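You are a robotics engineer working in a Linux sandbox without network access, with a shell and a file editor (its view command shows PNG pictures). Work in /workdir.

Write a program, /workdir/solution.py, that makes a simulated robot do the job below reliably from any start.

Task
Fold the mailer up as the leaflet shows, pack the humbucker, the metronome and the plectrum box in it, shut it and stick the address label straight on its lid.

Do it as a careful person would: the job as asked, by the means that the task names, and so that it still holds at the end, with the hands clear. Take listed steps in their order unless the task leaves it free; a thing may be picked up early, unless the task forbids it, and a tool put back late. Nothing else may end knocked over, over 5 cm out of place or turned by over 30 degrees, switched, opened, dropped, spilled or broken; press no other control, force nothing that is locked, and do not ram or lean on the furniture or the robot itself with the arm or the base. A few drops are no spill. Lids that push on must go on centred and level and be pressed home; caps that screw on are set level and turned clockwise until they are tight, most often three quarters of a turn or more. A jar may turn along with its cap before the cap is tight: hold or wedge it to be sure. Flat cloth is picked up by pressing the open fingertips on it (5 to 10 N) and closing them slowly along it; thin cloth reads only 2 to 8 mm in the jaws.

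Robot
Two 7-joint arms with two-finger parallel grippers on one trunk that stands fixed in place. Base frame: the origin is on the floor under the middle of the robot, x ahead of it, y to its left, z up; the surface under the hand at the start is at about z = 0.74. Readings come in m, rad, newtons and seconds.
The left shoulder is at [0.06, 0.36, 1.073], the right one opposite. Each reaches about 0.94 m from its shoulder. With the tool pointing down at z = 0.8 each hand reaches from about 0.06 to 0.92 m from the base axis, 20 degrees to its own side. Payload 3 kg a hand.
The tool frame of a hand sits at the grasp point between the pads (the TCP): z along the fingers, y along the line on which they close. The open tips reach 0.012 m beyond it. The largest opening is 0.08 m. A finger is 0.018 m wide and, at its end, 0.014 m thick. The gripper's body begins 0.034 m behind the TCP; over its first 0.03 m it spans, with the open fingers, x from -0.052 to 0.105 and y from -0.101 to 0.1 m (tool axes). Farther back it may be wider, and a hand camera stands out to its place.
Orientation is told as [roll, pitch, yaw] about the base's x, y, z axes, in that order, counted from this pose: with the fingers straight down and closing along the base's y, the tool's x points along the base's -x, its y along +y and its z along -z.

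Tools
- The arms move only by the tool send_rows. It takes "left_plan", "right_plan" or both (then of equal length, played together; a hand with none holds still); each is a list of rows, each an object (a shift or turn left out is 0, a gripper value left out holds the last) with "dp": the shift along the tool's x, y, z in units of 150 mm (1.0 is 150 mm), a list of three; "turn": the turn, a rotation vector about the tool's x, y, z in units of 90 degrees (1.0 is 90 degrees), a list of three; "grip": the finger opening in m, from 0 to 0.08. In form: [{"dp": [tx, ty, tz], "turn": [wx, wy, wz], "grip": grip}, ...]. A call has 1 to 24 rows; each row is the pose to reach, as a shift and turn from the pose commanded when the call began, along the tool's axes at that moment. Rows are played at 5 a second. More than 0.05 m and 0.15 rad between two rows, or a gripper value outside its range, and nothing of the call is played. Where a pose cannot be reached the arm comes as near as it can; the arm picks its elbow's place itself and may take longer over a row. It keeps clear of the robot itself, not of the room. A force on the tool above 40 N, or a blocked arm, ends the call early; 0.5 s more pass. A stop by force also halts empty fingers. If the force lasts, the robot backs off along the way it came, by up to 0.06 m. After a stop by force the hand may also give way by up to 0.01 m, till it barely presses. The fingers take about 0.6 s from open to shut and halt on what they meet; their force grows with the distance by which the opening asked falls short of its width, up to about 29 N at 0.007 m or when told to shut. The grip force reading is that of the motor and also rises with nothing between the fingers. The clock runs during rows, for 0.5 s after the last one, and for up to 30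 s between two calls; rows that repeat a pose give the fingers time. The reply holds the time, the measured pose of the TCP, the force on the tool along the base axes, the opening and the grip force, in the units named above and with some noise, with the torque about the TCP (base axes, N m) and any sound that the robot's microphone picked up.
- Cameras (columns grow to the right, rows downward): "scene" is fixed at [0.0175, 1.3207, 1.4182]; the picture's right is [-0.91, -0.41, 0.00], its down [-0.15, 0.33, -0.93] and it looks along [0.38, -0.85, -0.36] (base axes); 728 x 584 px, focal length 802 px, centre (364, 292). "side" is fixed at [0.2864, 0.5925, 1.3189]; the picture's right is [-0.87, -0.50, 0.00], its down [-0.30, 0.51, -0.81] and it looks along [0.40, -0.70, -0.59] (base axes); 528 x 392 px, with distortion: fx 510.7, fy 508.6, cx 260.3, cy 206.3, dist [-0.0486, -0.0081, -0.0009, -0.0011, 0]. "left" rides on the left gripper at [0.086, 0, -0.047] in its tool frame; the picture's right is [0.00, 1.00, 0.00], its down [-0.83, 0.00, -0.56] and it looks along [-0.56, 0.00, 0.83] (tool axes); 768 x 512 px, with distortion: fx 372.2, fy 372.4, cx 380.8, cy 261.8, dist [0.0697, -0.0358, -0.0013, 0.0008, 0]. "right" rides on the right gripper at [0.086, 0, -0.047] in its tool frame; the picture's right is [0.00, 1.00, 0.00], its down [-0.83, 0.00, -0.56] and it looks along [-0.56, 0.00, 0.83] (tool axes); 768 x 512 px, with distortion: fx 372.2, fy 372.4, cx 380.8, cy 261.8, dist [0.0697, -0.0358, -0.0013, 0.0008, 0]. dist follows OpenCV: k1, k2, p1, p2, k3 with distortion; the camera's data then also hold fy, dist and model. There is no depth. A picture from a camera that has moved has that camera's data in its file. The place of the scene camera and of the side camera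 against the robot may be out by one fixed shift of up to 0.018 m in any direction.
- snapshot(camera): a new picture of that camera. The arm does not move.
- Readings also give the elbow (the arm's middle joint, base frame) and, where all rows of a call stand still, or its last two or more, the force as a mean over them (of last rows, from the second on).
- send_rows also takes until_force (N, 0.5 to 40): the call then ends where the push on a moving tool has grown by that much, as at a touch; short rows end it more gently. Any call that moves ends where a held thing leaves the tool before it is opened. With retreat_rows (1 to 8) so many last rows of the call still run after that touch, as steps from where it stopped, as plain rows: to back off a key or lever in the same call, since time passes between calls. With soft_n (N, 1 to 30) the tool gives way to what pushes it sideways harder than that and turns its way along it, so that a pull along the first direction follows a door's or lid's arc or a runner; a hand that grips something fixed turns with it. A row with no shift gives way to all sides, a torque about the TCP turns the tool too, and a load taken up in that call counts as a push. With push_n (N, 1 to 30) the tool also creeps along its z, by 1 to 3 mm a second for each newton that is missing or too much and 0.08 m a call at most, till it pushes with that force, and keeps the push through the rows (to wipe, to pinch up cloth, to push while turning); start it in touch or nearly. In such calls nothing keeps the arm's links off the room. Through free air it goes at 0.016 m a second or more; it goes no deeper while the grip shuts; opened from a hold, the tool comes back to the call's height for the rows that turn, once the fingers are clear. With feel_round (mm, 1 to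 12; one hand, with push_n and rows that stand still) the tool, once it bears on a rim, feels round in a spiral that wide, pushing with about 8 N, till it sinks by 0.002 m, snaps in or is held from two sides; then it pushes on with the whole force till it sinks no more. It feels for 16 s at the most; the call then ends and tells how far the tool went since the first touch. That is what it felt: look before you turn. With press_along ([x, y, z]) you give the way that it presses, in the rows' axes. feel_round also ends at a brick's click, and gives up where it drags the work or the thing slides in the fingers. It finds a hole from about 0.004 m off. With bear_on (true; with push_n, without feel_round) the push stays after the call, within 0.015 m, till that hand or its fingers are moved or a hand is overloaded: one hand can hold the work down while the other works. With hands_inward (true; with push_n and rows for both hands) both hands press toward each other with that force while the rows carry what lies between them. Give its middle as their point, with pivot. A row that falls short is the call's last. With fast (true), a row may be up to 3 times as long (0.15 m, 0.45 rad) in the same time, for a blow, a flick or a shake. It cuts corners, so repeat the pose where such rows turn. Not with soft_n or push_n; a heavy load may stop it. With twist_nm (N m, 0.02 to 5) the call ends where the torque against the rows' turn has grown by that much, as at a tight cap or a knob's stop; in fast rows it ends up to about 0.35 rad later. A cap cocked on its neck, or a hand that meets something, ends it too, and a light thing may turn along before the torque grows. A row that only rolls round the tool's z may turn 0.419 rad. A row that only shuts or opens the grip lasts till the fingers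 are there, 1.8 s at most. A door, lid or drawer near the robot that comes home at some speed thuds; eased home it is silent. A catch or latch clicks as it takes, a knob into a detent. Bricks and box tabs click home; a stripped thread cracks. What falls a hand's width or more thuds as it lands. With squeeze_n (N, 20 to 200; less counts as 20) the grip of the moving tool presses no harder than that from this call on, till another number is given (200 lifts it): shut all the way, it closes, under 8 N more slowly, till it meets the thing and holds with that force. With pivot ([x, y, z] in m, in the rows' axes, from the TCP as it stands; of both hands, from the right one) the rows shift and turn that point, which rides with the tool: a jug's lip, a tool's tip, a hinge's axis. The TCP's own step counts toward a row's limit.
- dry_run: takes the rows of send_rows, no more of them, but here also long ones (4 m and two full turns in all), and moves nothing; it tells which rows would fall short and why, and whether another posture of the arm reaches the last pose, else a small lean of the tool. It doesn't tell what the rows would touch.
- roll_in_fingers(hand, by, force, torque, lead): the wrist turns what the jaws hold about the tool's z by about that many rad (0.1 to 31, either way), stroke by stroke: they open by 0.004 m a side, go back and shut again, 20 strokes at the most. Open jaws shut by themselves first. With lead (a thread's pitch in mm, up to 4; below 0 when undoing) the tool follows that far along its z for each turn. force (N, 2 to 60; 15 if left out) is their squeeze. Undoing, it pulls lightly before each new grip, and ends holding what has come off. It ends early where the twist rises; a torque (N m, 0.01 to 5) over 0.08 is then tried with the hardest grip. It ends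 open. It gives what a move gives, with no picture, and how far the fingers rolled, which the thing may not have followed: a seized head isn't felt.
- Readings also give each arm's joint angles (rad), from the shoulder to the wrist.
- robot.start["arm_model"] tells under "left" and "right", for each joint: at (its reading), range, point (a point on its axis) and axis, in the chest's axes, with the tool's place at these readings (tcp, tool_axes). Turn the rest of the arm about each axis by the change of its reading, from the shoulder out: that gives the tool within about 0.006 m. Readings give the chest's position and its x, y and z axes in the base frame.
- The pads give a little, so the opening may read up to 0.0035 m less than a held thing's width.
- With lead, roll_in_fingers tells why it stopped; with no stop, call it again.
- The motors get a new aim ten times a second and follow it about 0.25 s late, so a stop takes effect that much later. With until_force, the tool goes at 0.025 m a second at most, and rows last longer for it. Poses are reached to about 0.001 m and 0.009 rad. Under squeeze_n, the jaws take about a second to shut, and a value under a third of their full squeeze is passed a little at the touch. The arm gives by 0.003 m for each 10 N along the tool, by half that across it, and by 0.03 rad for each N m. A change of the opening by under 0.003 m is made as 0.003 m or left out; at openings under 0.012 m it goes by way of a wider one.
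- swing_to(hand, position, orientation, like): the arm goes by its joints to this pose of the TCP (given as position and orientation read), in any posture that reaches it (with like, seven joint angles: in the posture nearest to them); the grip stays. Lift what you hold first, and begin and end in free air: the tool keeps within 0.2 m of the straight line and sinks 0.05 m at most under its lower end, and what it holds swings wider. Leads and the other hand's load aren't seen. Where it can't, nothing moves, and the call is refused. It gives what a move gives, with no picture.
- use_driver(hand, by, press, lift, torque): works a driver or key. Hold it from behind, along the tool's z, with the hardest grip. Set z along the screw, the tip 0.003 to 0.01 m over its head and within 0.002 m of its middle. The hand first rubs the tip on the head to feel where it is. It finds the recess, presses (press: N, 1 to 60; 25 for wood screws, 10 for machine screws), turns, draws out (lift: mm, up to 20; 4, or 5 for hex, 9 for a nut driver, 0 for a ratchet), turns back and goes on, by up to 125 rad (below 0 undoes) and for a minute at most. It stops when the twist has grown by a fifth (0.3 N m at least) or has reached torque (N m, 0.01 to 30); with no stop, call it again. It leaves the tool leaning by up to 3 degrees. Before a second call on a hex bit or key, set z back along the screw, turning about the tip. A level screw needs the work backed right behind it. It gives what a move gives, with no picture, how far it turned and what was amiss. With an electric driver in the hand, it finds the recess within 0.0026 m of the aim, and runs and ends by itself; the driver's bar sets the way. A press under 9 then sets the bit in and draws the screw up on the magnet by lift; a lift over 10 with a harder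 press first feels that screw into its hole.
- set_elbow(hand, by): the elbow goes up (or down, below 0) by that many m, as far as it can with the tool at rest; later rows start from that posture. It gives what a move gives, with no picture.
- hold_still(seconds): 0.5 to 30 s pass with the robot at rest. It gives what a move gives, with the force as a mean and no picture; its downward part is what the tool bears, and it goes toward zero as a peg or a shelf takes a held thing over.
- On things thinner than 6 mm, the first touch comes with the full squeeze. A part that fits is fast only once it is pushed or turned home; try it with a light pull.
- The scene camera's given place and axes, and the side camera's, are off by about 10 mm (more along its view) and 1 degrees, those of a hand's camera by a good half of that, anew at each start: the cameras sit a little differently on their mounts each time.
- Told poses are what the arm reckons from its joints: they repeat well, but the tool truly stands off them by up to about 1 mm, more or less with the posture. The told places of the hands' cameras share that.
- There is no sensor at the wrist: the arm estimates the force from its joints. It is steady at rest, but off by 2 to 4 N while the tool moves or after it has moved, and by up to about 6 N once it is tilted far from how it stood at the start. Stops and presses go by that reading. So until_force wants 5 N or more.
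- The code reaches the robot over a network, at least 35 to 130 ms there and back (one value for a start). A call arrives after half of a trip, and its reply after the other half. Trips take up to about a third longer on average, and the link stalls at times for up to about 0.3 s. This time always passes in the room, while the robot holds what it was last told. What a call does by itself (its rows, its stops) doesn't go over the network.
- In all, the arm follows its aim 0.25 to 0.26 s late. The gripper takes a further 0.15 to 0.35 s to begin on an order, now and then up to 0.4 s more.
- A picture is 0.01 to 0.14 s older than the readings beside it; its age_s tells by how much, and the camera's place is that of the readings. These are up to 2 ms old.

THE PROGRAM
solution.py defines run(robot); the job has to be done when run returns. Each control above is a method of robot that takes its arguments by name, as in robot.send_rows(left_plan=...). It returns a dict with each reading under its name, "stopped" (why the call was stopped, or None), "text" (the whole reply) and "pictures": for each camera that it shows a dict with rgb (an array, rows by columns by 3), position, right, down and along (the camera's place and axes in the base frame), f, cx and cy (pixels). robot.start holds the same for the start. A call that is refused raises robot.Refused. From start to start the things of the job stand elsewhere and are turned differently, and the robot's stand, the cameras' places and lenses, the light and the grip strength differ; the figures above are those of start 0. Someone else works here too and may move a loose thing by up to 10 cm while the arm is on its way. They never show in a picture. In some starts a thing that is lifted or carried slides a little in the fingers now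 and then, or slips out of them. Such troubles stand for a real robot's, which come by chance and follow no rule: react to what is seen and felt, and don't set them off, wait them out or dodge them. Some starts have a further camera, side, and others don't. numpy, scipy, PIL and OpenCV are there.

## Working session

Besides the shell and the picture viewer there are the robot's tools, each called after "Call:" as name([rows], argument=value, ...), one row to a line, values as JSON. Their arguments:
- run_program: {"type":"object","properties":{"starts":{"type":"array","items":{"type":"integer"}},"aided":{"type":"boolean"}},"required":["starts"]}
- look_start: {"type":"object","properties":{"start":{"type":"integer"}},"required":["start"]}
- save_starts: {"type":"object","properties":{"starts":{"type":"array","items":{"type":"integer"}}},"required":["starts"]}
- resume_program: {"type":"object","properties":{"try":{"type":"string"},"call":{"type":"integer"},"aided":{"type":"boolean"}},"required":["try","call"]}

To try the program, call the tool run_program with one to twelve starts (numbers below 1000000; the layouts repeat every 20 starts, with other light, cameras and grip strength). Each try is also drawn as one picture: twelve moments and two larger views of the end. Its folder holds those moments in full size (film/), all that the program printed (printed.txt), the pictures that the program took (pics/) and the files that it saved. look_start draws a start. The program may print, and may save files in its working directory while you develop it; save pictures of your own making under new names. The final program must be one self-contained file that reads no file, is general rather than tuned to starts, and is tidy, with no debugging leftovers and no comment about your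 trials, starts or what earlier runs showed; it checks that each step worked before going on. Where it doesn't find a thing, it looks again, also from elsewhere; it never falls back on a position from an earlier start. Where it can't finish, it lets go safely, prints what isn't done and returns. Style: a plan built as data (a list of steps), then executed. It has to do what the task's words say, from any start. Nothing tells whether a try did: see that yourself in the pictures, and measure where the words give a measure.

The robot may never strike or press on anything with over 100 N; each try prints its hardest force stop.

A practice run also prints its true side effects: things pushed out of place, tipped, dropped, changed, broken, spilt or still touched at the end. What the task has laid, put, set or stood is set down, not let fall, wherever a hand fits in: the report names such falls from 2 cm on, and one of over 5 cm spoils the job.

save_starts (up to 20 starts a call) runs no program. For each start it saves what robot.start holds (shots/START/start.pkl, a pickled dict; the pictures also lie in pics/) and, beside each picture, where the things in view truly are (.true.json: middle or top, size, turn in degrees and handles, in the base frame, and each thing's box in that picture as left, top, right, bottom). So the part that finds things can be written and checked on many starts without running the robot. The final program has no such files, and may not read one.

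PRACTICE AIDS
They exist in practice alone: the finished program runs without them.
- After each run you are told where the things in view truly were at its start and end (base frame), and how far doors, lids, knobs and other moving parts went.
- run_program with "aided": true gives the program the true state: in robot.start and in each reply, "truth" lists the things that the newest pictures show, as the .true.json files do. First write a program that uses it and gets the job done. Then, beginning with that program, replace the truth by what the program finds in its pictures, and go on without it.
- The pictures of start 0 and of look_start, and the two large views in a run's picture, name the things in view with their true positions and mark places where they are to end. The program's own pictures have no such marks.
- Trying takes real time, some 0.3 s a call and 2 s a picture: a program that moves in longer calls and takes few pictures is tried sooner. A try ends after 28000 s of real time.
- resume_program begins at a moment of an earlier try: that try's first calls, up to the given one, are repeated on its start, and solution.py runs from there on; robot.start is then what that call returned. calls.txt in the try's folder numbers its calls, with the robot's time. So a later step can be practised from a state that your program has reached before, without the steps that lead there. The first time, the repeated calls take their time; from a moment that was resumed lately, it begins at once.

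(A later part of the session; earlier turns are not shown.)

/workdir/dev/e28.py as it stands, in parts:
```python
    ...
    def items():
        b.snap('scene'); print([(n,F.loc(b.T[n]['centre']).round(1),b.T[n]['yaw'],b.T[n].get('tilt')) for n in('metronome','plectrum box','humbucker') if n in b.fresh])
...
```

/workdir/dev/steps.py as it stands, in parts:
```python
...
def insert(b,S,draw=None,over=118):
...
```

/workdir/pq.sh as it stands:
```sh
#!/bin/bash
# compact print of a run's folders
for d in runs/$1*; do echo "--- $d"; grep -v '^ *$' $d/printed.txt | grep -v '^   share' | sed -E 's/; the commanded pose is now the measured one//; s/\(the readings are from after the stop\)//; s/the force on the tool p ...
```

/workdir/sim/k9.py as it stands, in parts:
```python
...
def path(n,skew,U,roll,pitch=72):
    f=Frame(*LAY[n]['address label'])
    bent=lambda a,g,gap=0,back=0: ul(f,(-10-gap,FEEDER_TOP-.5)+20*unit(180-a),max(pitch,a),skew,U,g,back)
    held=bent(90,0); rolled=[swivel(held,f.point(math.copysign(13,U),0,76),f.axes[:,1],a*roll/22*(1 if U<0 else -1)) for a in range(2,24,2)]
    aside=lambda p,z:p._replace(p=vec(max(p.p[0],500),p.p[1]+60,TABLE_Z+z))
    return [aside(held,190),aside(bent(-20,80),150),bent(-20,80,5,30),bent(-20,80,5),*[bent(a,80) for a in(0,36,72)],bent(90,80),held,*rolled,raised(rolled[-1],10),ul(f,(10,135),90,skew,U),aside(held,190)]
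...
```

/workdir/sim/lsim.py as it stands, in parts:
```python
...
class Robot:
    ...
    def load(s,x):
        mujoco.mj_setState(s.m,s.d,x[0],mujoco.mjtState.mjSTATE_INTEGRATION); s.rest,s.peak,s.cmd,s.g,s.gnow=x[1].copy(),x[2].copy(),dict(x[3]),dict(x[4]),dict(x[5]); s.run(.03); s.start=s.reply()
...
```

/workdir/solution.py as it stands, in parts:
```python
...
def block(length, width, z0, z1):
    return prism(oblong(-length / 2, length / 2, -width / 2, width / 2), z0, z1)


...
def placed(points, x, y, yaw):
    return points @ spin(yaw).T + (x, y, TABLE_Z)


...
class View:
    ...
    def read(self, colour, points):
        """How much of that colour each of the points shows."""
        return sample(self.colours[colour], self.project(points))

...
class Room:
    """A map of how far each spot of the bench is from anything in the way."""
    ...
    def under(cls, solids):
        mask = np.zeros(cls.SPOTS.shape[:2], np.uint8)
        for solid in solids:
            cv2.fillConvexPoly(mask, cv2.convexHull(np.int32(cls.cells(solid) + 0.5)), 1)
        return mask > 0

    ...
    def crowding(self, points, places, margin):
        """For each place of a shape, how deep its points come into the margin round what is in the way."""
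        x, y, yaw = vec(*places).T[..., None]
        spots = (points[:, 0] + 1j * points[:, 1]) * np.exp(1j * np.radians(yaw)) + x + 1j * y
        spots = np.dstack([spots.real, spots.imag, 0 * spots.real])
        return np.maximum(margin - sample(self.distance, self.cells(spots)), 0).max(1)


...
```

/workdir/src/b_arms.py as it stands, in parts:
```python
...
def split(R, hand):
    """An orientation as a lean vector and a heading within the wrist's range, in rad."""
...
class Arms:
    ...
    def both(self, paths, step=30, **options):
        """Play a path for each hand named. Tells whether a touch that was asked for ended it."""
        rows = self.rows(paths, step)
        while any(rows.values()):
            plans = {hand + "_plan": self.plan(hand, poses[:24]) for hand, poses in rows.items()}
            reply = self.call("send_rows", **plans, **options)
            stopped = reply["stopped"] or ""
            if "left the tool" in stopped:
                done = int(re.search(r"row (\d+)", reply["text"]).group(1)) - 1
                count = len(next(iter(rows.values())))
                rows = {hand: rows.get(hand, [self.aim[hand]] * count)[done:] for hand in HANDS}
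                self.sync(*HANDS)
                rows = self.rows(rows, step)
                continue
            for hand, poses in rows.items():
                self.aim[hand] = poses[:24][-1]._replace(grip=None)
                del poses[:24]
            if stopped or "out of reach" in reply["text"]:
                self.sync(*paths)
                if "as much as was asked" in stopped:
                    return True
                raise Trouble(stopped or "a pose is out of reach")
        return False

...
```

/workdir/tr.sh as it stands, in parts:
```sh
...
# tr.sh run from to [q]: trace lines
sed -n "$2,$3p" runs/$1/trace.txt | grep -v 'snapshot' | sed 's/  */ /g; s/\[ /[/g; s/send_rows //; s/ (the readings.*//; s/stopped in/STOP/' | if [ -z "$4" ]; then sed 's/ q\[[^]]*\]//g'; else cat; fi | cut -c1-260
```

```bash
cd /workdir && cat > dev/picat.py <<'E'
"""picat.py run hand-or-* 'who substring' : lists the pictures taken by calls whose trace line holds the substring"""
import sys,glob,re
def pics(run,who=''):
    snaps=[l for l in open(f'/workdir/runs/{run}/trace.txt') if ' snapshot ' in l]
    files=sorted((f for f in glob.glob(f'/workdir/runs/{run}/pics/*.png') if not f.split('/')[-1].startswith('000')),key=lambda p:int(p.split('/')[-1].split('_')[0]))
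    assert len(files)==len(snaps),(len(files),len(snaps))
    return [(int(l.split()[0]),f) for l,f in zip(snaps,files) if who in l]
if __name__=='__main__': print(*pics(*sys.argv[1:]),sep='\n')
E
python3 - <<'E'
import sys; sys.path.insert(0,'dev'); from picat import pics
import cv2,numpy as np
ims=[]
for s in (117,138,101,114,119,109):
    p=pics(f'076_start{s}','is_packed'); print(s,p)
    im=cv2.imread(p[-1][1])[100:420,120:650].copy(); cv2.putText(im,str(s),(5,20),0,.7,(0,0,255),2); ims.append(im)
cv2.imwrite('v/a.png',np.vstack([np.hstack(ims[:3]),np.hstack(ims[3:])]))
E
```

```text
117 [(381, '/workdir/runs/076_start117/pics/429_left.png'), (414, '/workdir/runs/076_start117/pics/464_left.png'), (449, '/workdir/runs/076_start117/pics/500_left.png')]
138 [(356, '/workdir/runs/076_start138/pics/401_left.png'), (389, '/workdir/runs/076_start138/pics/436_left.png'), (424, '/workdir/runs/076_start138/pics/472_left.png')]
101 [(381, '/workdir/runs/076_start101/pics/428_left.png'), (414, '/workdir/runs/076_start101/pics/462_left.png'), (458, '/workdir/runs/076_start101/pics/508_left.png'), (495, '/workdir/runs/076_start101/pics/547_left.png')]
114 [(333, '/workdir/runs/076_start114/pics/378_left.png'), (364, '/workdir/runs/076_start114/pics/410_left.png'), (399, '/workdir/runs/076_start114/pics/447_left.png')]
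119 [(360, '/workdir/runs/076_start119/pics/406_left.png'), (393, '/workdir/runs/076_start119/pics/440_left.png'), (428, '/workdir/runs/076_start119/pics/477_left.png')]
109 [(410, '/workdir/runs/076_start109/pics/458_left.png'), (443, '/workdir/runs/076_start109/pics/492_left.png'), (478, '/workdir/runs/076_start109/pics/529_left.png')]
```

View /workdir/v/a.png

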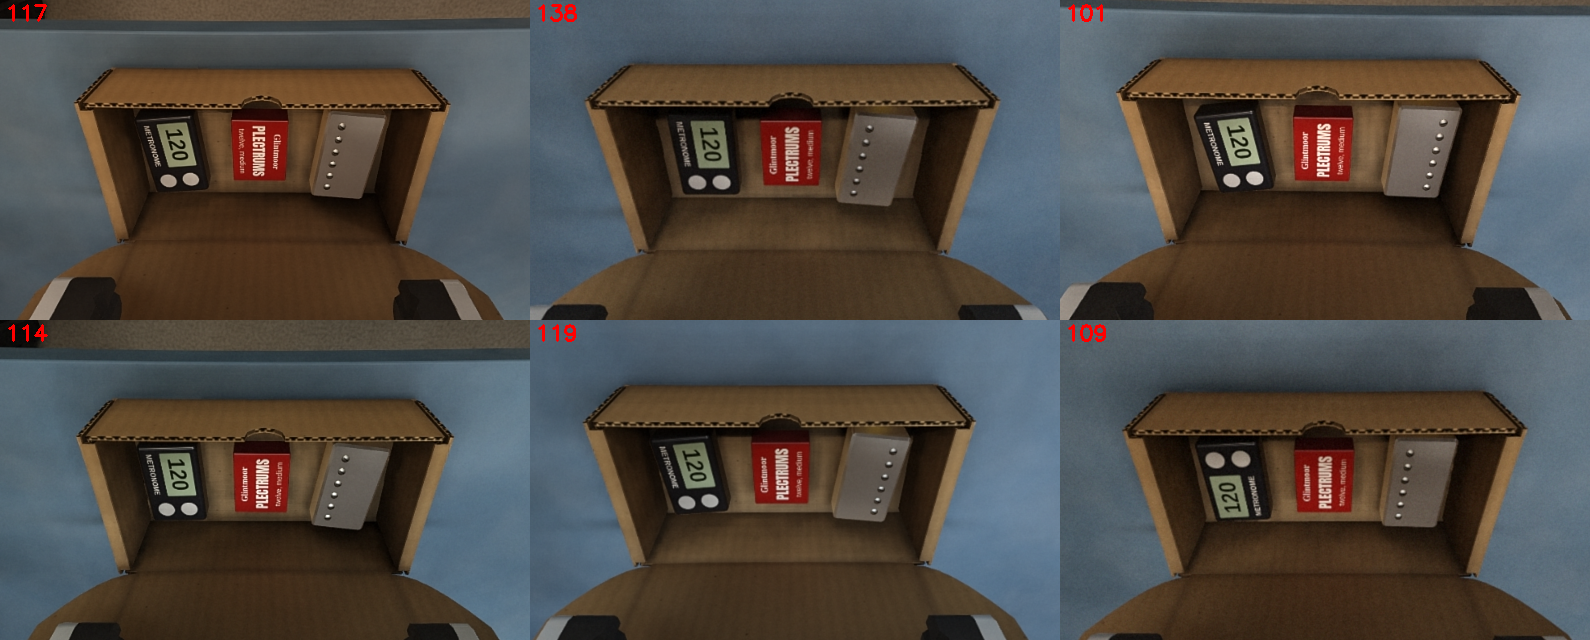

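```bash
cd /workdir && lt(){ sed -n "$2,$3p" runs/076_start$1/trace.txt | grep -v 'snapshot\|hold_still' | sed 's/ q\[[^]]*\]//g; s/R p\[.*w[0-9.]* //; s/  */ /g; s/send_rows //; s/ (the readings.*//' | cut -c1-200; echo; }; lt 102 370 442; lt 101 420 440
```

```text
371 pack/travel t=641.6 L p[482.5 259. 952.9] F[-0.6 -1. -1.6] w79.9 
372 pack t=642.6 L p[483.6 318.7 952. ] F[-1.2 -1.3 -1.2] w79.9 
373 swing_to pack/pick/sight/views_from/travel/swing t=644.8 L p[710.3 250.7 921.6] F[-1.4 -2.2 -1.5] w79.9 
375 pack/pick/sight/views_from/travel/swing t=646.7 L p[710.8 250.6 922.1] F[-0.9 -2.1 -2. ] w79.9 
378 pack/pick t=649.4 L p[706.7 243.3 788.8] F[-1.1 -0.4 -1. ] w61.9 
379 pack/pick t=651.8 L p[706.9 244. 761.5] F[-2.5 0. -1.4] w61.9 
380 pack/pick/grip t=653.4 L p[706.6 244.2 761.4] F[-1.6 -0.4 -2.6] w0.0 
381 pack/pick t=654.2 L p[706.7 243.8 788.4] F[-0.1 -1. -3.8] w0.0 
382 pack/pick t=655.0 L p[707. 244.4 763.1] F[-1.6 -0.5 -0.3] w0.0 
383 pack/pick/grip t=656.2 L p[706.5 244.5 762.3] F[-0.9 -0.2 -0.9] w54.4 
384 pack/pick/rise t=657.5 L p[706.2 243.9 921.6] F[-0.7 -1.1 -1.1] w54.4 
385 pack/pick/sight/views_from/travel t=658.8 L p[710.5 250.4 922.5] F[-2.2 -0.4 0.1] w79.9 
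388 swing_to pack/pick/sight/views_from/travel/swing t=665.1 L p[665.5 201.8 922.3] F[-1.9 -1.4 -1.1] w79.9 
390 pack/pick/sight/views_from/travel/swing t=667.2 L p[667. 202. 922.2] F[-1.6 -2.9 -0.4] w79.9 
393 pack/pick t=669.9 L p[672.1 210. 788.4] F[-1.2 -1. -0.6] w61.9 
394 pack/pick t=672.3 L p[672.7 209.3 762.2] F[-1.9 0.7 -1.2] w61.9 
395 pack/pick/grip t=674.0 L p[672.2 208.9 762.1] F[-1.2 1.5 1.4] w39.4 
396 pack/pick t=674.8 L p[671.1 209.2 787.6] F[ 0.6 0. -2.5] w39.4 
397 pack/carry t=676.8 L p[598.8 259.2 788.1] F[ 0.4 -0.1 -1.1] w39.4 
398 pack/carry t=680.0 L p[484.4 299.3 787.8] F[-1. -0.2 -2.8] w39.4 
399 pack/carry t=681.2 L p[483.5 228.9 787.4] F[-1.3 0.6 -2.6] w39.4 
400 pack/carry t=682.2 L p[483.2 209.3 830.8] F[-0.2 -0.6 -2.3] w39.4 
401 pack/carry t=684.2 L p[481.1 18.2 830.9] F[ 0.6 1.2 -0.2] w39.4 
402 pack/carry t=685.0 L p[498.8 16.6 830.3] F[-5.3 0.9 7.6] w39.4 
403 pack t=686.1 L p[498.9 16.4 831.5] F[-2.8 0.5 1.9] w39.4 lies on the row's line, as far along as the tool got
404 pack t=691.5 L p[569.4 271.8 787.9] F[-1.4 -1.3 -2.3] w39.4 
405 pack t=693.9 L p[669.2 213.3 784.1] F[-1.7 1.1 -2. ] w39.4 
406 pack/put_down t=694.9 L p[668.8 213.3 774.7] F[-0.8 -1.1 -1.2] w39.4 
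407 pack/put_down t=696.7 L p[668.5 213.4 762.6] F[-0.2 -0.5 -1.7] w39.4 lies on the row's line, as far along as the tool got
408 pack/put_down/grip t=697.9 L p[668.5 213.5 762.5] F[-0.4 -0.4 -1.7] w56.4 
409 pack/put_down t=698.9 L p[670.4 210.8 811.3] F[-1.1 -0.9 -3.8] w56.4 
410 back_off t=700.2 L p[670.9 210.6 815. ] F[-1. -1. -3.8] w79.9 
411 back_off t=703.4 L p[ 670.5 210.5 1000.7] F[-0.8 0.3 -3.6] w79.9 
412 back_off t=704.2 L p[ 670.7 210.5 1000.5] F[-0.9 0.5 -3.5] w79.9 
413 back_off t=706.0 L p[ 670.6 210.4 1000.5] F[-0.9 0.4 -3.6] w79.9 
414 swing_to back_off/swing t=709.7 L p[ 479.9 240.3 1042.1] F[ 0. 0. -1.1] w79.9 
416 back_off/swing t=711.6 L p[ 480.1 240.2 1042.1] F[ 0.2 -0.1 -1.3] w79.9 
417 swing_to back_off/swing t=714.3 L p[ 480.2 240.3 1042. ] F[-0.2 0.1 -2.1] w79.9 
419 back_off/swing t=716.2 L p[ 480.1 240.2 1042.1] F[-0.1 -0.1 -2.1] w79.9 
420 swing_to back_off/swing t=717.0 L p[ 480.1 240.2 1042.1] F[-0.1 0. -2.2] w79.9 
422 back_off/swing t=718.9 L p[ 480.1 240.2 1042.1] F[-0.1 -0.1 -2.1] w79.9 
423 swing_to look/views_from/travel/swing t=721.9 L p[511.2 259.4 982.1] F[-1.9 -1.6 -0.8] w79.9 
425 look/views_from/travel/swing t=723.8 L p[511.3 259.3 981.9] F[-2.1 -1.9 -1.2] w79.9 
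426 swing_to look/views_from/travel/swing t=726.7 L p[511.5 258.4 982. ] F[-2.8 -1. -0.9] w79.9 
428 look/views_from/travel/swing t=728.5 L p[511.5 258.3 981.9] F[-2.8 -0.9 -1. ] w79.9 
432 look/views_from/travel t=732.1 L p[ 449.6 258.9 1051.5] F[-0.1 -0.8 -1.4] w79.9 
433 look/views_from/travel t=734.1 L p[ 449.8 258.7 1051.7] F[-0.9 -1.9 -1. ] w79.9 
437 look/views_from/travel t=738.4 L p[ 570.9 257.9 1092.6] F[-0.1 -0.3 -0.8] w79.9 
438 look/views_from/travel t=739.6 L p[ 570.5 258.3 1092.1] F[ 0.2 -0.5 -1.5] w79.9 

420 pack t=689.6 L p[492.3 318.2 951.7] F[-0.5 1.1 1.4] w0.0 
421 swing_to pack/pick/sight/views_from/travel/swing t=693.8 L p[731.1 330.1 921.7] F[ 1.4 -1.4 1.6] w0.0 
423 pack/pick/sight/views_from/travel/swing t=696.2 L p[730.5 330.2 922.5] F[2.3 0.3 2. ] w79.6 
426 pack/pick t=699.1 L p[731.7 339. 788. ] F[1.6 0.4 1.7] w59.6 
427 pack/pick t=701.5 L p[731.9 338.8 761.3] F[ 0. -0.5 1.7] w59.6 
428 pack/pick/grip t=703.2 L p[731.9 338.8 761.3] F[ 0. -0.4 1.5] w36.5 
429 pack/pick t=704.0 L p[731. 339.4 787.7] F[0.8 0.1 1.4] w36.5 
430 pack/carry t=705.8 L p[650.5 328.1 789. ] F[1.6 0.3 1.3] w0.0 the measured one
431 pack/carry t=707.0 L p[611. 320.9 788.5] F[ 1. 0.7 -0.4] w0.0 
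432 back_off t=708.3 L p[610.6 321.2 791. ] F[1. 0. 0.3] w45.4 
433 back_off t=711.9 L p[610.9 320.8 999.1] F[0.3 1.1 0.4] w45.4 
434 back_off t=712.7 L p[610.9 320.7 999.5] F[ 0. 0.4 -0.2] w45.4 
435 back_off t=714.6 L p[610.8 320.8 999.5] F[ 0.2 1. -0.1] w45.4 
436 swing_to back_off/swing t=717.0 L p[ 479.7 240.2 1042.4] F[1.2 1.3 1.3] w45.4 
438 back_off/swing t=719.4 L p[ 480. 240.2 1042.2] F[0.8 1. 0.8] w80.0 
439 swing_to back_off/swing t=722.0 L p[ 479.9 240.2 1042.2] F[0.8 0.8 1.2] w80.0 
```

```bash
cd /workdir && lt(){ sed -n "$2,$3p" runs/076_start$1/trace.txt | grep -v 'snapshot\|hold_still' | sed 's/ q\[[^]]*\]//g; s/R p\[.*w[0-9.]* //; s/  */ /g; s/send_rows //; s/ (the readings.*//' | cut -c1-200; echo; }; lt 113 46 60;  lt 113 366 382; lt 113 400 470;  ./pq.sh 076_start113 230 | sed -n '1,8p;/== 9/,/== 12/p' | sed 's/ addr .*//'
```

```text
47 make_room/pick t=56.4 L p[692. 202.7 788.7] F[-0.5 -0.1 0.1] w60.0 
48 make_room/pick t=58.8 L p[692. 202.8 761.2] F[-0.4 -1. -0.3] w60.0 
49 make_room/pick/grip t=60.5 L p[691.6 202.7 761. ] F[-0.3 -0.8 -0.2] w36.9 
50 make_room/pick t=61.3 L p[691.4 202.6 788.2] F[-1. -0.6 -1.4] w36.9 
51 make_room/carry t=62.7 L p[695.5 216.3 788.4] F[-1.4 -0.8 -0.9] w36.9 
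52 make_room/carry t=63.9 L p[699.7 229.8 788.3] F[-0.5 0. -0.2] w36.9 
53 make_room/put_down t=64.9 L p[699.9 229.3 778.2] F[-0.4 0.8 -0.1] w36.9 
54 make_room/put_down t=66.5 L p[699.7 229.7 770.4] F[-2. 0.6 -0.2] w8.4 the measured one
55 make_room/put_down t=67.7 L p[700.6 229.4 769.9] F[-0.7 -0.4 0.2] w0.0 lies on the row's line, as far along as the tool got
56 make_room/put_down/grip t=69.1 L p[700.7 229.2 769.2] F[-1.4 -0.5 -0.5] w54.1 
57 make_room/put_down t=70.1 L p[699.6 230.4 811.1] F[-0.5 0.4 -0.5] w54.1 
58 make_room/sight/views_from/travel t=71.3 L p[699.6 230. 921.8] F[ 0.7 -0.3 -2.1] w80.0 

366 pack/travel t=602.5 L p[480.6 259.1 951. ] F[ 0.1 -0.2 -0.8] w79.8 
367 pack t=603.6 L p[481.5 318.8 950.9] F[-1.2 -1.4 -0.6] w79.8 
368 pack/pick/sight/views_from/travel t=605.0 L p[570.2 349.2 920. ] F[-0.2 -0.8 0. ] w79.8 
371 pack/pick t=607.8 L p[561.6 350.7 787.3] F[-0.4 -0.6 -0.6] w61.7 
372 pack/pick t=610.2 L p[561.3 350.5 759.8] F[ 0.2 0.4 -0.1] w61.7 
373 pack/pick/grip t=612.1 L p[561.2 350.5 759.8] F[ 0.2 0.2 -0.2] w39.3 
374 pack/pick t=612.9 L p[560.8 350.7 786.4] F[ 1.3 1. -1.2] w40.3 
375 pack/carry t=613.8 L p[555.7 347.4 787.1] F[ 1.1 2. -1. ] w0.0 the measured one
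376 pack/carry t=614.8 L p[520.8 325.1 787.7] F[ 1.1 0.3 -0.4] w0.0 
377 back_off t=616.1 L p[521. 325.3 790.9] F[ 0.7 0.4 -0.9] w44.5 
378 back_off t=619.7 L p[ 520.9 325.6 1000.1] F[ 0. -0.8 -1. ] w44.5 
379 back_off t=620.5 L p[ 521.1 325.5 1000. ] F[-0.1 -0.8 -1. ] w44.5 
380 back_off t=622.3 L p[ 521.1 325.5 1000. ] F[ 0.1 -0.6 -0.7] w44.5 
381 swing_to back_off/swing t=624.0 L p[ 480.3 239.9 1042.4] F[-0.2 0.1 -0.3] w44.5 

400 look/views_from/travel t=648.1 L p[ 450.1 259.4 1051.9] F[-0.9 0. 0.3] w79.4 
404 swing_to is_packed/views_from/travel/swing t=654.6 L p[459.6 59.5 922.3] F[-1.2 -0.4 -1.1] w79.4 
406 is_packed/views_from/travel/swing t=656.5 L p[460.5 59.4 922.4] F[-1.4 -0.6 -1.4] w79.4 
409 pack/travel t=659.5 L p[480.6 259.5 952.2] F[-1. -0.2 0.1] w79.4 
410 pack t=660.5 L p[480.6 319.6 952. ] F[-0.4 -0.5 -0.3] w79.4 
411 pack/pick/sight/views_from/travel t=661.7 L p[569.5 350.3 921.6] F[-1. 0. -1.1] w79.4 
414 pack/pick t=664.5 L p[555.9 346.8 788.5] F[-0.6 0.3 0.1] w61.6 
415 pack/pick t=666.9 L p[556. 347.2 760.9] F[-0.2 -0.1 0.3] w61.6 
416 pack/pick/grip t=668.1 L p[556. 347.3 761.1] F[-0.3 0.3 0.5] w39.3 
417 pack/pick t=669.0 L p[555.7 346.3 788.1] F[-0.1 0.3 -0.4] w31.7 
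418 pack/pick t=669.6 L p[556.1 346.4 784.5] F[-0.3 0.6 0.3] w0.0 the measured one
419 pack/pick t=670.6 L p[554.6 346. 770.3] F[-1.6 -0.3 2.9] w0.0 the measured one
420 back_off t=671.9 L p[554.3 346.1 772.3] F[-1. -0.1 -0.1] w44.6 
421 back_off t=675.7 L p[554.5 347. 999.4] F[ 1. 0.5 -0.2] w44.6 
422 back_off t=676.5 L p[554.6 347. 999.3] F[ 1. 0.5 -0.1] w44.6 
423 back_off t=678.3 L p[554.5 347. 999.3] F[1.1 0.4 0.2] w44.6 
424 swing_to back_off/swing t=680.1 L p[ 479.4 240.4 1041.9] F[ 0. -0.4 -0.2] w44.6 
426 back_off/swing t=682.5 L p[ 480.2 239.4 1041.9] F[ 0.1 -0.1 0. ] w79.6 
427 swing_to back_off/swing t=685.1 L p[ 480.3 239.4 1041.9] F[ 0.1 -0.8 0.1] w79.6 
429 back_off/swing t=687.0 L p[ 480.2 239.3 1042. ] F[ 0.1 -0.8 0.1] w79.6 
430 swing_to back_off/swing t=687.8 L p[ 480.2 239.4 1042. ] F[ 0.1 -0.8 0.2] w79.6 
432 back_off/swing t=689.7 L p[ 479.7 240.8 1042.1] F[ 0.1 -1.1 0.1] w79.6 
433 swing_to look/views_from/travel/swing t=692.7 L p[510. 259.7 982.6] F[-0.7 -0.4 0.1] w79.6 
435 look/views_from/travel/swing t=694.6 L p[509.2 258.3 981.5] F[-1.1 -0.5 0.2] w79.6 
436 swing_to look/views_from/travel/swing t=697.3 L p[509.2 258.3 981.6] F[-0.7 -0.7 0.7] w79.6 
438 look/views_from/travel/swing t=699.2 L p[509.2 258.2 981.5] F[-0.6 -0.7 0.7] w79.6 
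442 swing_to is_packed/views_from/travel/swing t=705.2 L p[460.1 59.1 922.7] F[-0.4 0. -0.4] w79.6 
444 is_packed/views_from/travel/swing t=707.1 L p[460. 58.2 922. ] F[-0.2 0. -0.6] w79.6 
447 pack/travel t=710.1 L p[479.7 258.6 952. ] F[-0.4 -0.1 0.2] w79.6 
448 pack t=711.1 L p[479.8 318.9 951.8] F[-0.2 -0.7 -0.3] w79.6 
449 pack/pick/sight/views_from/travel t=712.3 L p[562.2 347.2 922.2] F[-1.2 0.8 0.9] w79.6 
452 pack/pick t=715.0 L p[553. 347.5 787.7] F[-0.1 -0.8 0.3] w61.6 
453 pack/pick t=717.4 L p[553.3 346.6 761. ] F[ 1.3 -0.2 0.7] w61.6 
454 pack/pick/grip t=719.1 L p[553.3 346.6 761. ] F[ 1.3 -0.3 0.6] w39.3 
455 pack/pick t=719.9 L p[552.3 347.4 787.5] F[ 0. 0.3 -0.5] w39.3 
456 pack/carry t=721.1 L p[517. 322.8 787.9] F[ 0.1 -0.3 -0.3] w39.3 
457 pack/carry t=722.2 L p[479.8 298.9 787.8] F[-0.1 0.6 -1.8] w39.3 
458 pack/carry t=723.4 L p[479.4 228.5 788. ] F[ 0.3 0.9 -1.1] w39.3 
459 pack/carry t=724.4 L p[478.9 208.7 831. ] F[-0.2 -0.2 -0.7] w39.3 
460 pack/carry t=726.4 L p[479.4 17.3 830.8] F[-0.7 0.5 -1.1] w39.3 
461 pack/carry t=727.4 L p[497.6 17.5 826.1] F[-0.5 -0.1 -0.7] w39.3 
462 pack t=730.8 L p[503.4 17.6 764.6] F[0.2 0.4 0.1] w39.3 
463 pack/grip t=732.0 L p[503.5 17.7 764.3] F[0.2 0.4 0.4] w44.3 
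464 pack t=733.2 L p[502.7 17.4 777.8] F[-0.3 -0.2 -0.1] w44.3 
465 pack t=736.1 L p[459.8 58.2 921.8] F[-1.3 0.6 -0.1] w80.0 
466 swing_to look/views_from/travel/swing t=739.5 L p[509.5 258. 982.2] F[-0.2 -0.8 -1.1] w80.0 
468 look/views_from/travel/swing t=741.4 L p[510.3 259. 982.2] F[ 0. -0.8 -1.1] w80.0 
469 look/views_from/travel t=742.2 L p[510.3 258.9 982.1] F[-0.1 -0.8 -1.1] w80.0 

--- runs/076_start113
== 0 find the things (call 0, t 0)
   mailer [ 513.8   22.7 -116.3] err [-0.2 -0.3 -0.3]  | 
   humb [409.2 291.8 -27.2] true [411. 292. -28.] metr [518.8 319.5  37. ] true [ 520.  319. -143.] plec [691.6 202.6 -66.2] true [693. 203. -66.]
   edge 349.0 {'front': array([424.,  40., -90.]), 'left': array([510.,  10., -90.]), 'right': array([510., 120., -90.]), 'packing': array([510.,  60., -90.])} [array([-2.8, -2.8,  0.3,  0.1,  0.1,  0.4]), array([ 4. ,  1.7, -2.8,
== 1 make room (call 41, t 45)
   [54] make_room/put_down: stopped in row 5 (left hand): the held thing left the tool
   mailer [ 513.8   22.7 -116.3] err [-0.2 -0.3 -0.3]  | 
== 9 pack the humbucker (call 330, t 548)
   mailer [509.8  58.9 -90.2] err [-0.2 -1.1 -0.2] l6/6 bw89/89 fw93/90 | 
   humb [511.9  99.9  -0.2] true [513. 100.  -1.] metr [569.2 349.9  -7.6] true [571. 350. 172.] plec [699.9 229.5 -29.9] true [701. 229. -30.]
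== 10 pack the metronome (call 365, t 601)
   [375] pack/carry: stopped in row 1 (left hand): the held thing left the tool
Trouble while trying to pack the metronome: the metronome slipped out of the fingers
   [418] pack/pick: stopped in row 1 (left hand): the held thing left the tool
   [419] pack/pick: stopped in row 1 (left hand): 40 N 
Trouble while trying to pack the metronome: stopped in row 1 (left hand): 40 N 
   mailer [509.8  58.9 -90.2] err [-0.2 -1.1 -0.2] l6/6 bw89/89 fw93/90 | 
   humb [511.9  99.9  -0.2] true [513. 100.  -1.] metr [511.7  17.9  -0.2] true [514.  18. 180.] plec [699.9 229.5 -29.9] true [701. 229. -30.]
== 11 pack the plectrum box (call 482, t 757)
   mailer [511.3  60.1 -90.2] err [ 0.3 -0.9 -0.2] l6/6 bw89/89 fw93/90 | 
   humb [511.9  99.9  -0.2] true [515. 119.  -1.] metr [511.7  17.9  -0.2] true [ 517.    2. -174.] plec [513.3  61.1  -0.2] true [514.  60.   0.]
== 12 fold the lid's left wing (call 519, t 817)
```

```bash
cd /workdir && cat sim/plan20.py; python3 - <<'E'
import pickle
L=pickle.load(open('sim/layouts.pkl','rb'))
import numpy as np
exec(open('solution.py').read().split('# ================= development')[0])
dims={'humbucker':(84,38),'metronome':(64,40),'plectrum box':(50,38)}
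for n in range(20):
    out=[]
    for k,(l,w) in dims.items():
        others=[placed(block(*dims[o],0,0),*L[n][o]) for o in dims if o!=k]
        R=Room(Room.under(others))
        for turn_,ww in ((0,w),(90,l)):
            if k=='humbucker' and turn_: continue
            op=min(ww+22,80); f=np.array([(x,s*(op/2+y),0) for x in(-9,0,9) for y in(0,7,15) for s in(-1,1)])
            out.append(f"{k[:3]}{turn_}:{60-R.crowding(f,np.array([L[n][k]])+(0,0,turn_),60)[0]:.0f}")
    print(n,*out)
E
```

```text
"""planning only, for all layouts"""
exec(open('/workdir/sim/whole.py').read().split("if __name__")[0])
ims=[]
for n in (map(int,sys.argv[1:]) if sys.argv[1:] else range(20)):
    t0=time.time(); L=LAY[n]; O=obstacles(n); job=Job.__new__(Job); job.place=vec(*L['mailer']); job.items={k:vec(*L[k]) for k in ITEMS}; job.label=vec(*L['address label']); job.edge=EDGE[n]; job.sites={}; job.locked=set()
    map_bench(job,[FakeView()]); im=np.full(job.room.blocked.shape+(3,),255,np.uint8); im[job.room.blocked]=(160,160,160); im[job.bulky.blocked]=(90,90,90); im[Room.SPOTS[...,0]<job.edge]=(235,215,215)
    im=cv2.resize(im,None,fx=2,fy=2,interpolation=0)
    def draw(s,c): cv2.polylines(im,[cv2.convexHull(np.int32(Room.cells(s)*2+1))],True,c,1)
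    for s in SITES:
        for p in patches(SITES[s].low): draw(placed(p,*job.sites[s]),(200,230,200))
    way=routes(job,job.sites['front'])[0]
    for p in way[::6]: cv2.polylines(im,[np.int32(Room.cells(placed(BLANK,*p))*2+1)],True,(170,220,255),1)
    cv2.polylines(im,[np.int32(Room.cells(placed(BLANK,*job.place))*2+1)],True,(0,110,200),1)
    msg=''; moved=[]
    for name in sorted(ITEMS,key=lambda k:-job.items[k][0]):
        draw(item_at(name,job.items[name]),(200,0,200)); g=grasp(job.bulky,job.items[name]); c=job.bulky.crowding(HAND,[g+(0,0,180)],0)[0]
        if c>0: msg+=f' pick {name[:3]} {c:.0f}'
        if in_the_way(job,name)>6:
            moved.append(name); job.items[name]=parking(job,name); cv2.fillConvexPoly(im,cv2.convexHull(np.int32(Room.cells(item_at(name,job.items[name]))*2+1)),(0,0,220)); msg+=f' {name[:3]}>{in_the_way(job,name):.0f}'
    job.locked={1}; keep=job.place; job.place=job.sites['packing']; job.angles={**{k:90 for k in PANELS},'floor':0,'lid':7,'tuck flap':0,'left lid wing':0,'right lid wing':0}
    for name in ITEMS:
        g=grasp(hand_room(job),job.items[name]); W=low_way(job,g,vec(*Frame(*job.sites['packing']).point(-240,-21.5,0)[:2],0),8.5)
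        P=np.vstack([np.linspace(a,b,10) for a,b in zip(*(lambda q:(q,q[1:]))([vec(*w.p[:2],math.degrees(split(w.R,'left')[3])) for w in W]))])
        c=job.bulky.crowding(carpet(30,100),P,0).max(); c2=Room(Room.under([placed(patches([(-135,135,40,60)])[0],*job.sites['packing'])])).crowding(HAND,P+(0,0,180),0).max()
        if c>0 or c2>0: msg+=f' CARRY {name[:3]} {c:.0f} {c2:.0f} {g} {P[[0,10,19]].round().tolist()}'
        if name in moved:
            c=job.room.crowding(carpet(20,ITEMS[name].width+44),[g],0)[0]
            if c>0: msg+=f' FINGERS {name[:3]} {c:.0f}'
    job.place=keep
    c0=job.room.crowding(BLANK,[job.place],0)[0]; c1=job.room.crowding(BLANK,way,0).max(); legs=0
    for legs in range(1,8):
        corner,headings,way=next_leg(job,job.sites['front'])
        if len(way)<2: legs=-legs; break
        job.place=way[-1]; pass
        if blank_is_laid_out(job): break
    print(n,' '.join(f'{k[0]}{v[0]:.0f},{v[1]:.0f}({job.bulky.crowding(fringe(patches(SITES[k].high),1,count=140),[v],0)[0]:.0f})' for k,v in job.sites.items()),f'| route {c0:.0f} {c1:.0f} legs {legs} |',msg,f'{time.time()-t0:.0f}s')
    im=im[40:410,60:640][::-1,::-1].copy(); cv2.putText(im,str(n),(5,25),0,.9,(0,0,255),2); ims.append(cv2.resize(im,None,fx=.66,fy=.66,interpolation=cv2.INTER_AREA))
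ims+=[ims[0]*0]*(-len(ims)%4); cv2.imwrite('/workdir/v/a.png',np.vstack([np.hstack(ims[i:i+4]) for i in range(0,len(ims),4)]))
0 hum0:60 met0:60 met90:57 ple0:60 ple90:60
1 hum0:60 met0:35 met90:60 ple0:60 ple90:60
2 hum0:60 met0:60 met90:60 ple0:60 ple90:60
3 hum0:60 met0:40 met90:53 ple0:51 ple90:38
4 hum0:47 met0:38 met90:60 ple0:49 ple90:4
5 hum0:51 met0:60 met90:60 ple0:32 ple90:17
6 hum0:36 met0:33 met90:32 ple0:60 ple90:19
7 hum0:60 met0:60 met90:60 ple0:40 ple90:60
8 hum0:60 met0:60 met90:60 ple0:60 ple90:32
9 hum0:55 met0:48 met90:14 ple0:60 ple90:60
10 hum0:60 met0:60 met90:49 ple0:60 ple90:60
11 hum0:60 met0:18 met90:12 ple0:48 ple90:10
12 hum0:40 met0:60 met90:60 ple0:25 ple90:50
13 hum0:46 met0:60 met90:16 ple0:60 ple90:60
14 hum0:60 met0:49 met90:30 ple0:48 ple90:27
15 hum0:60 met0:43 met90:60 ple0:60 ple90:60
16 hum0:60 met0:60 met90:60 ple0:60 ple90:60
17 hum0:56 met0:18 met90:58 ple0:45 ple90:29
18 hum0:40 met0:31 met90:47 ple0:57 ple90:41
19 hum0:60 met0:12 met90:58 ple0:22 ple90:32
```

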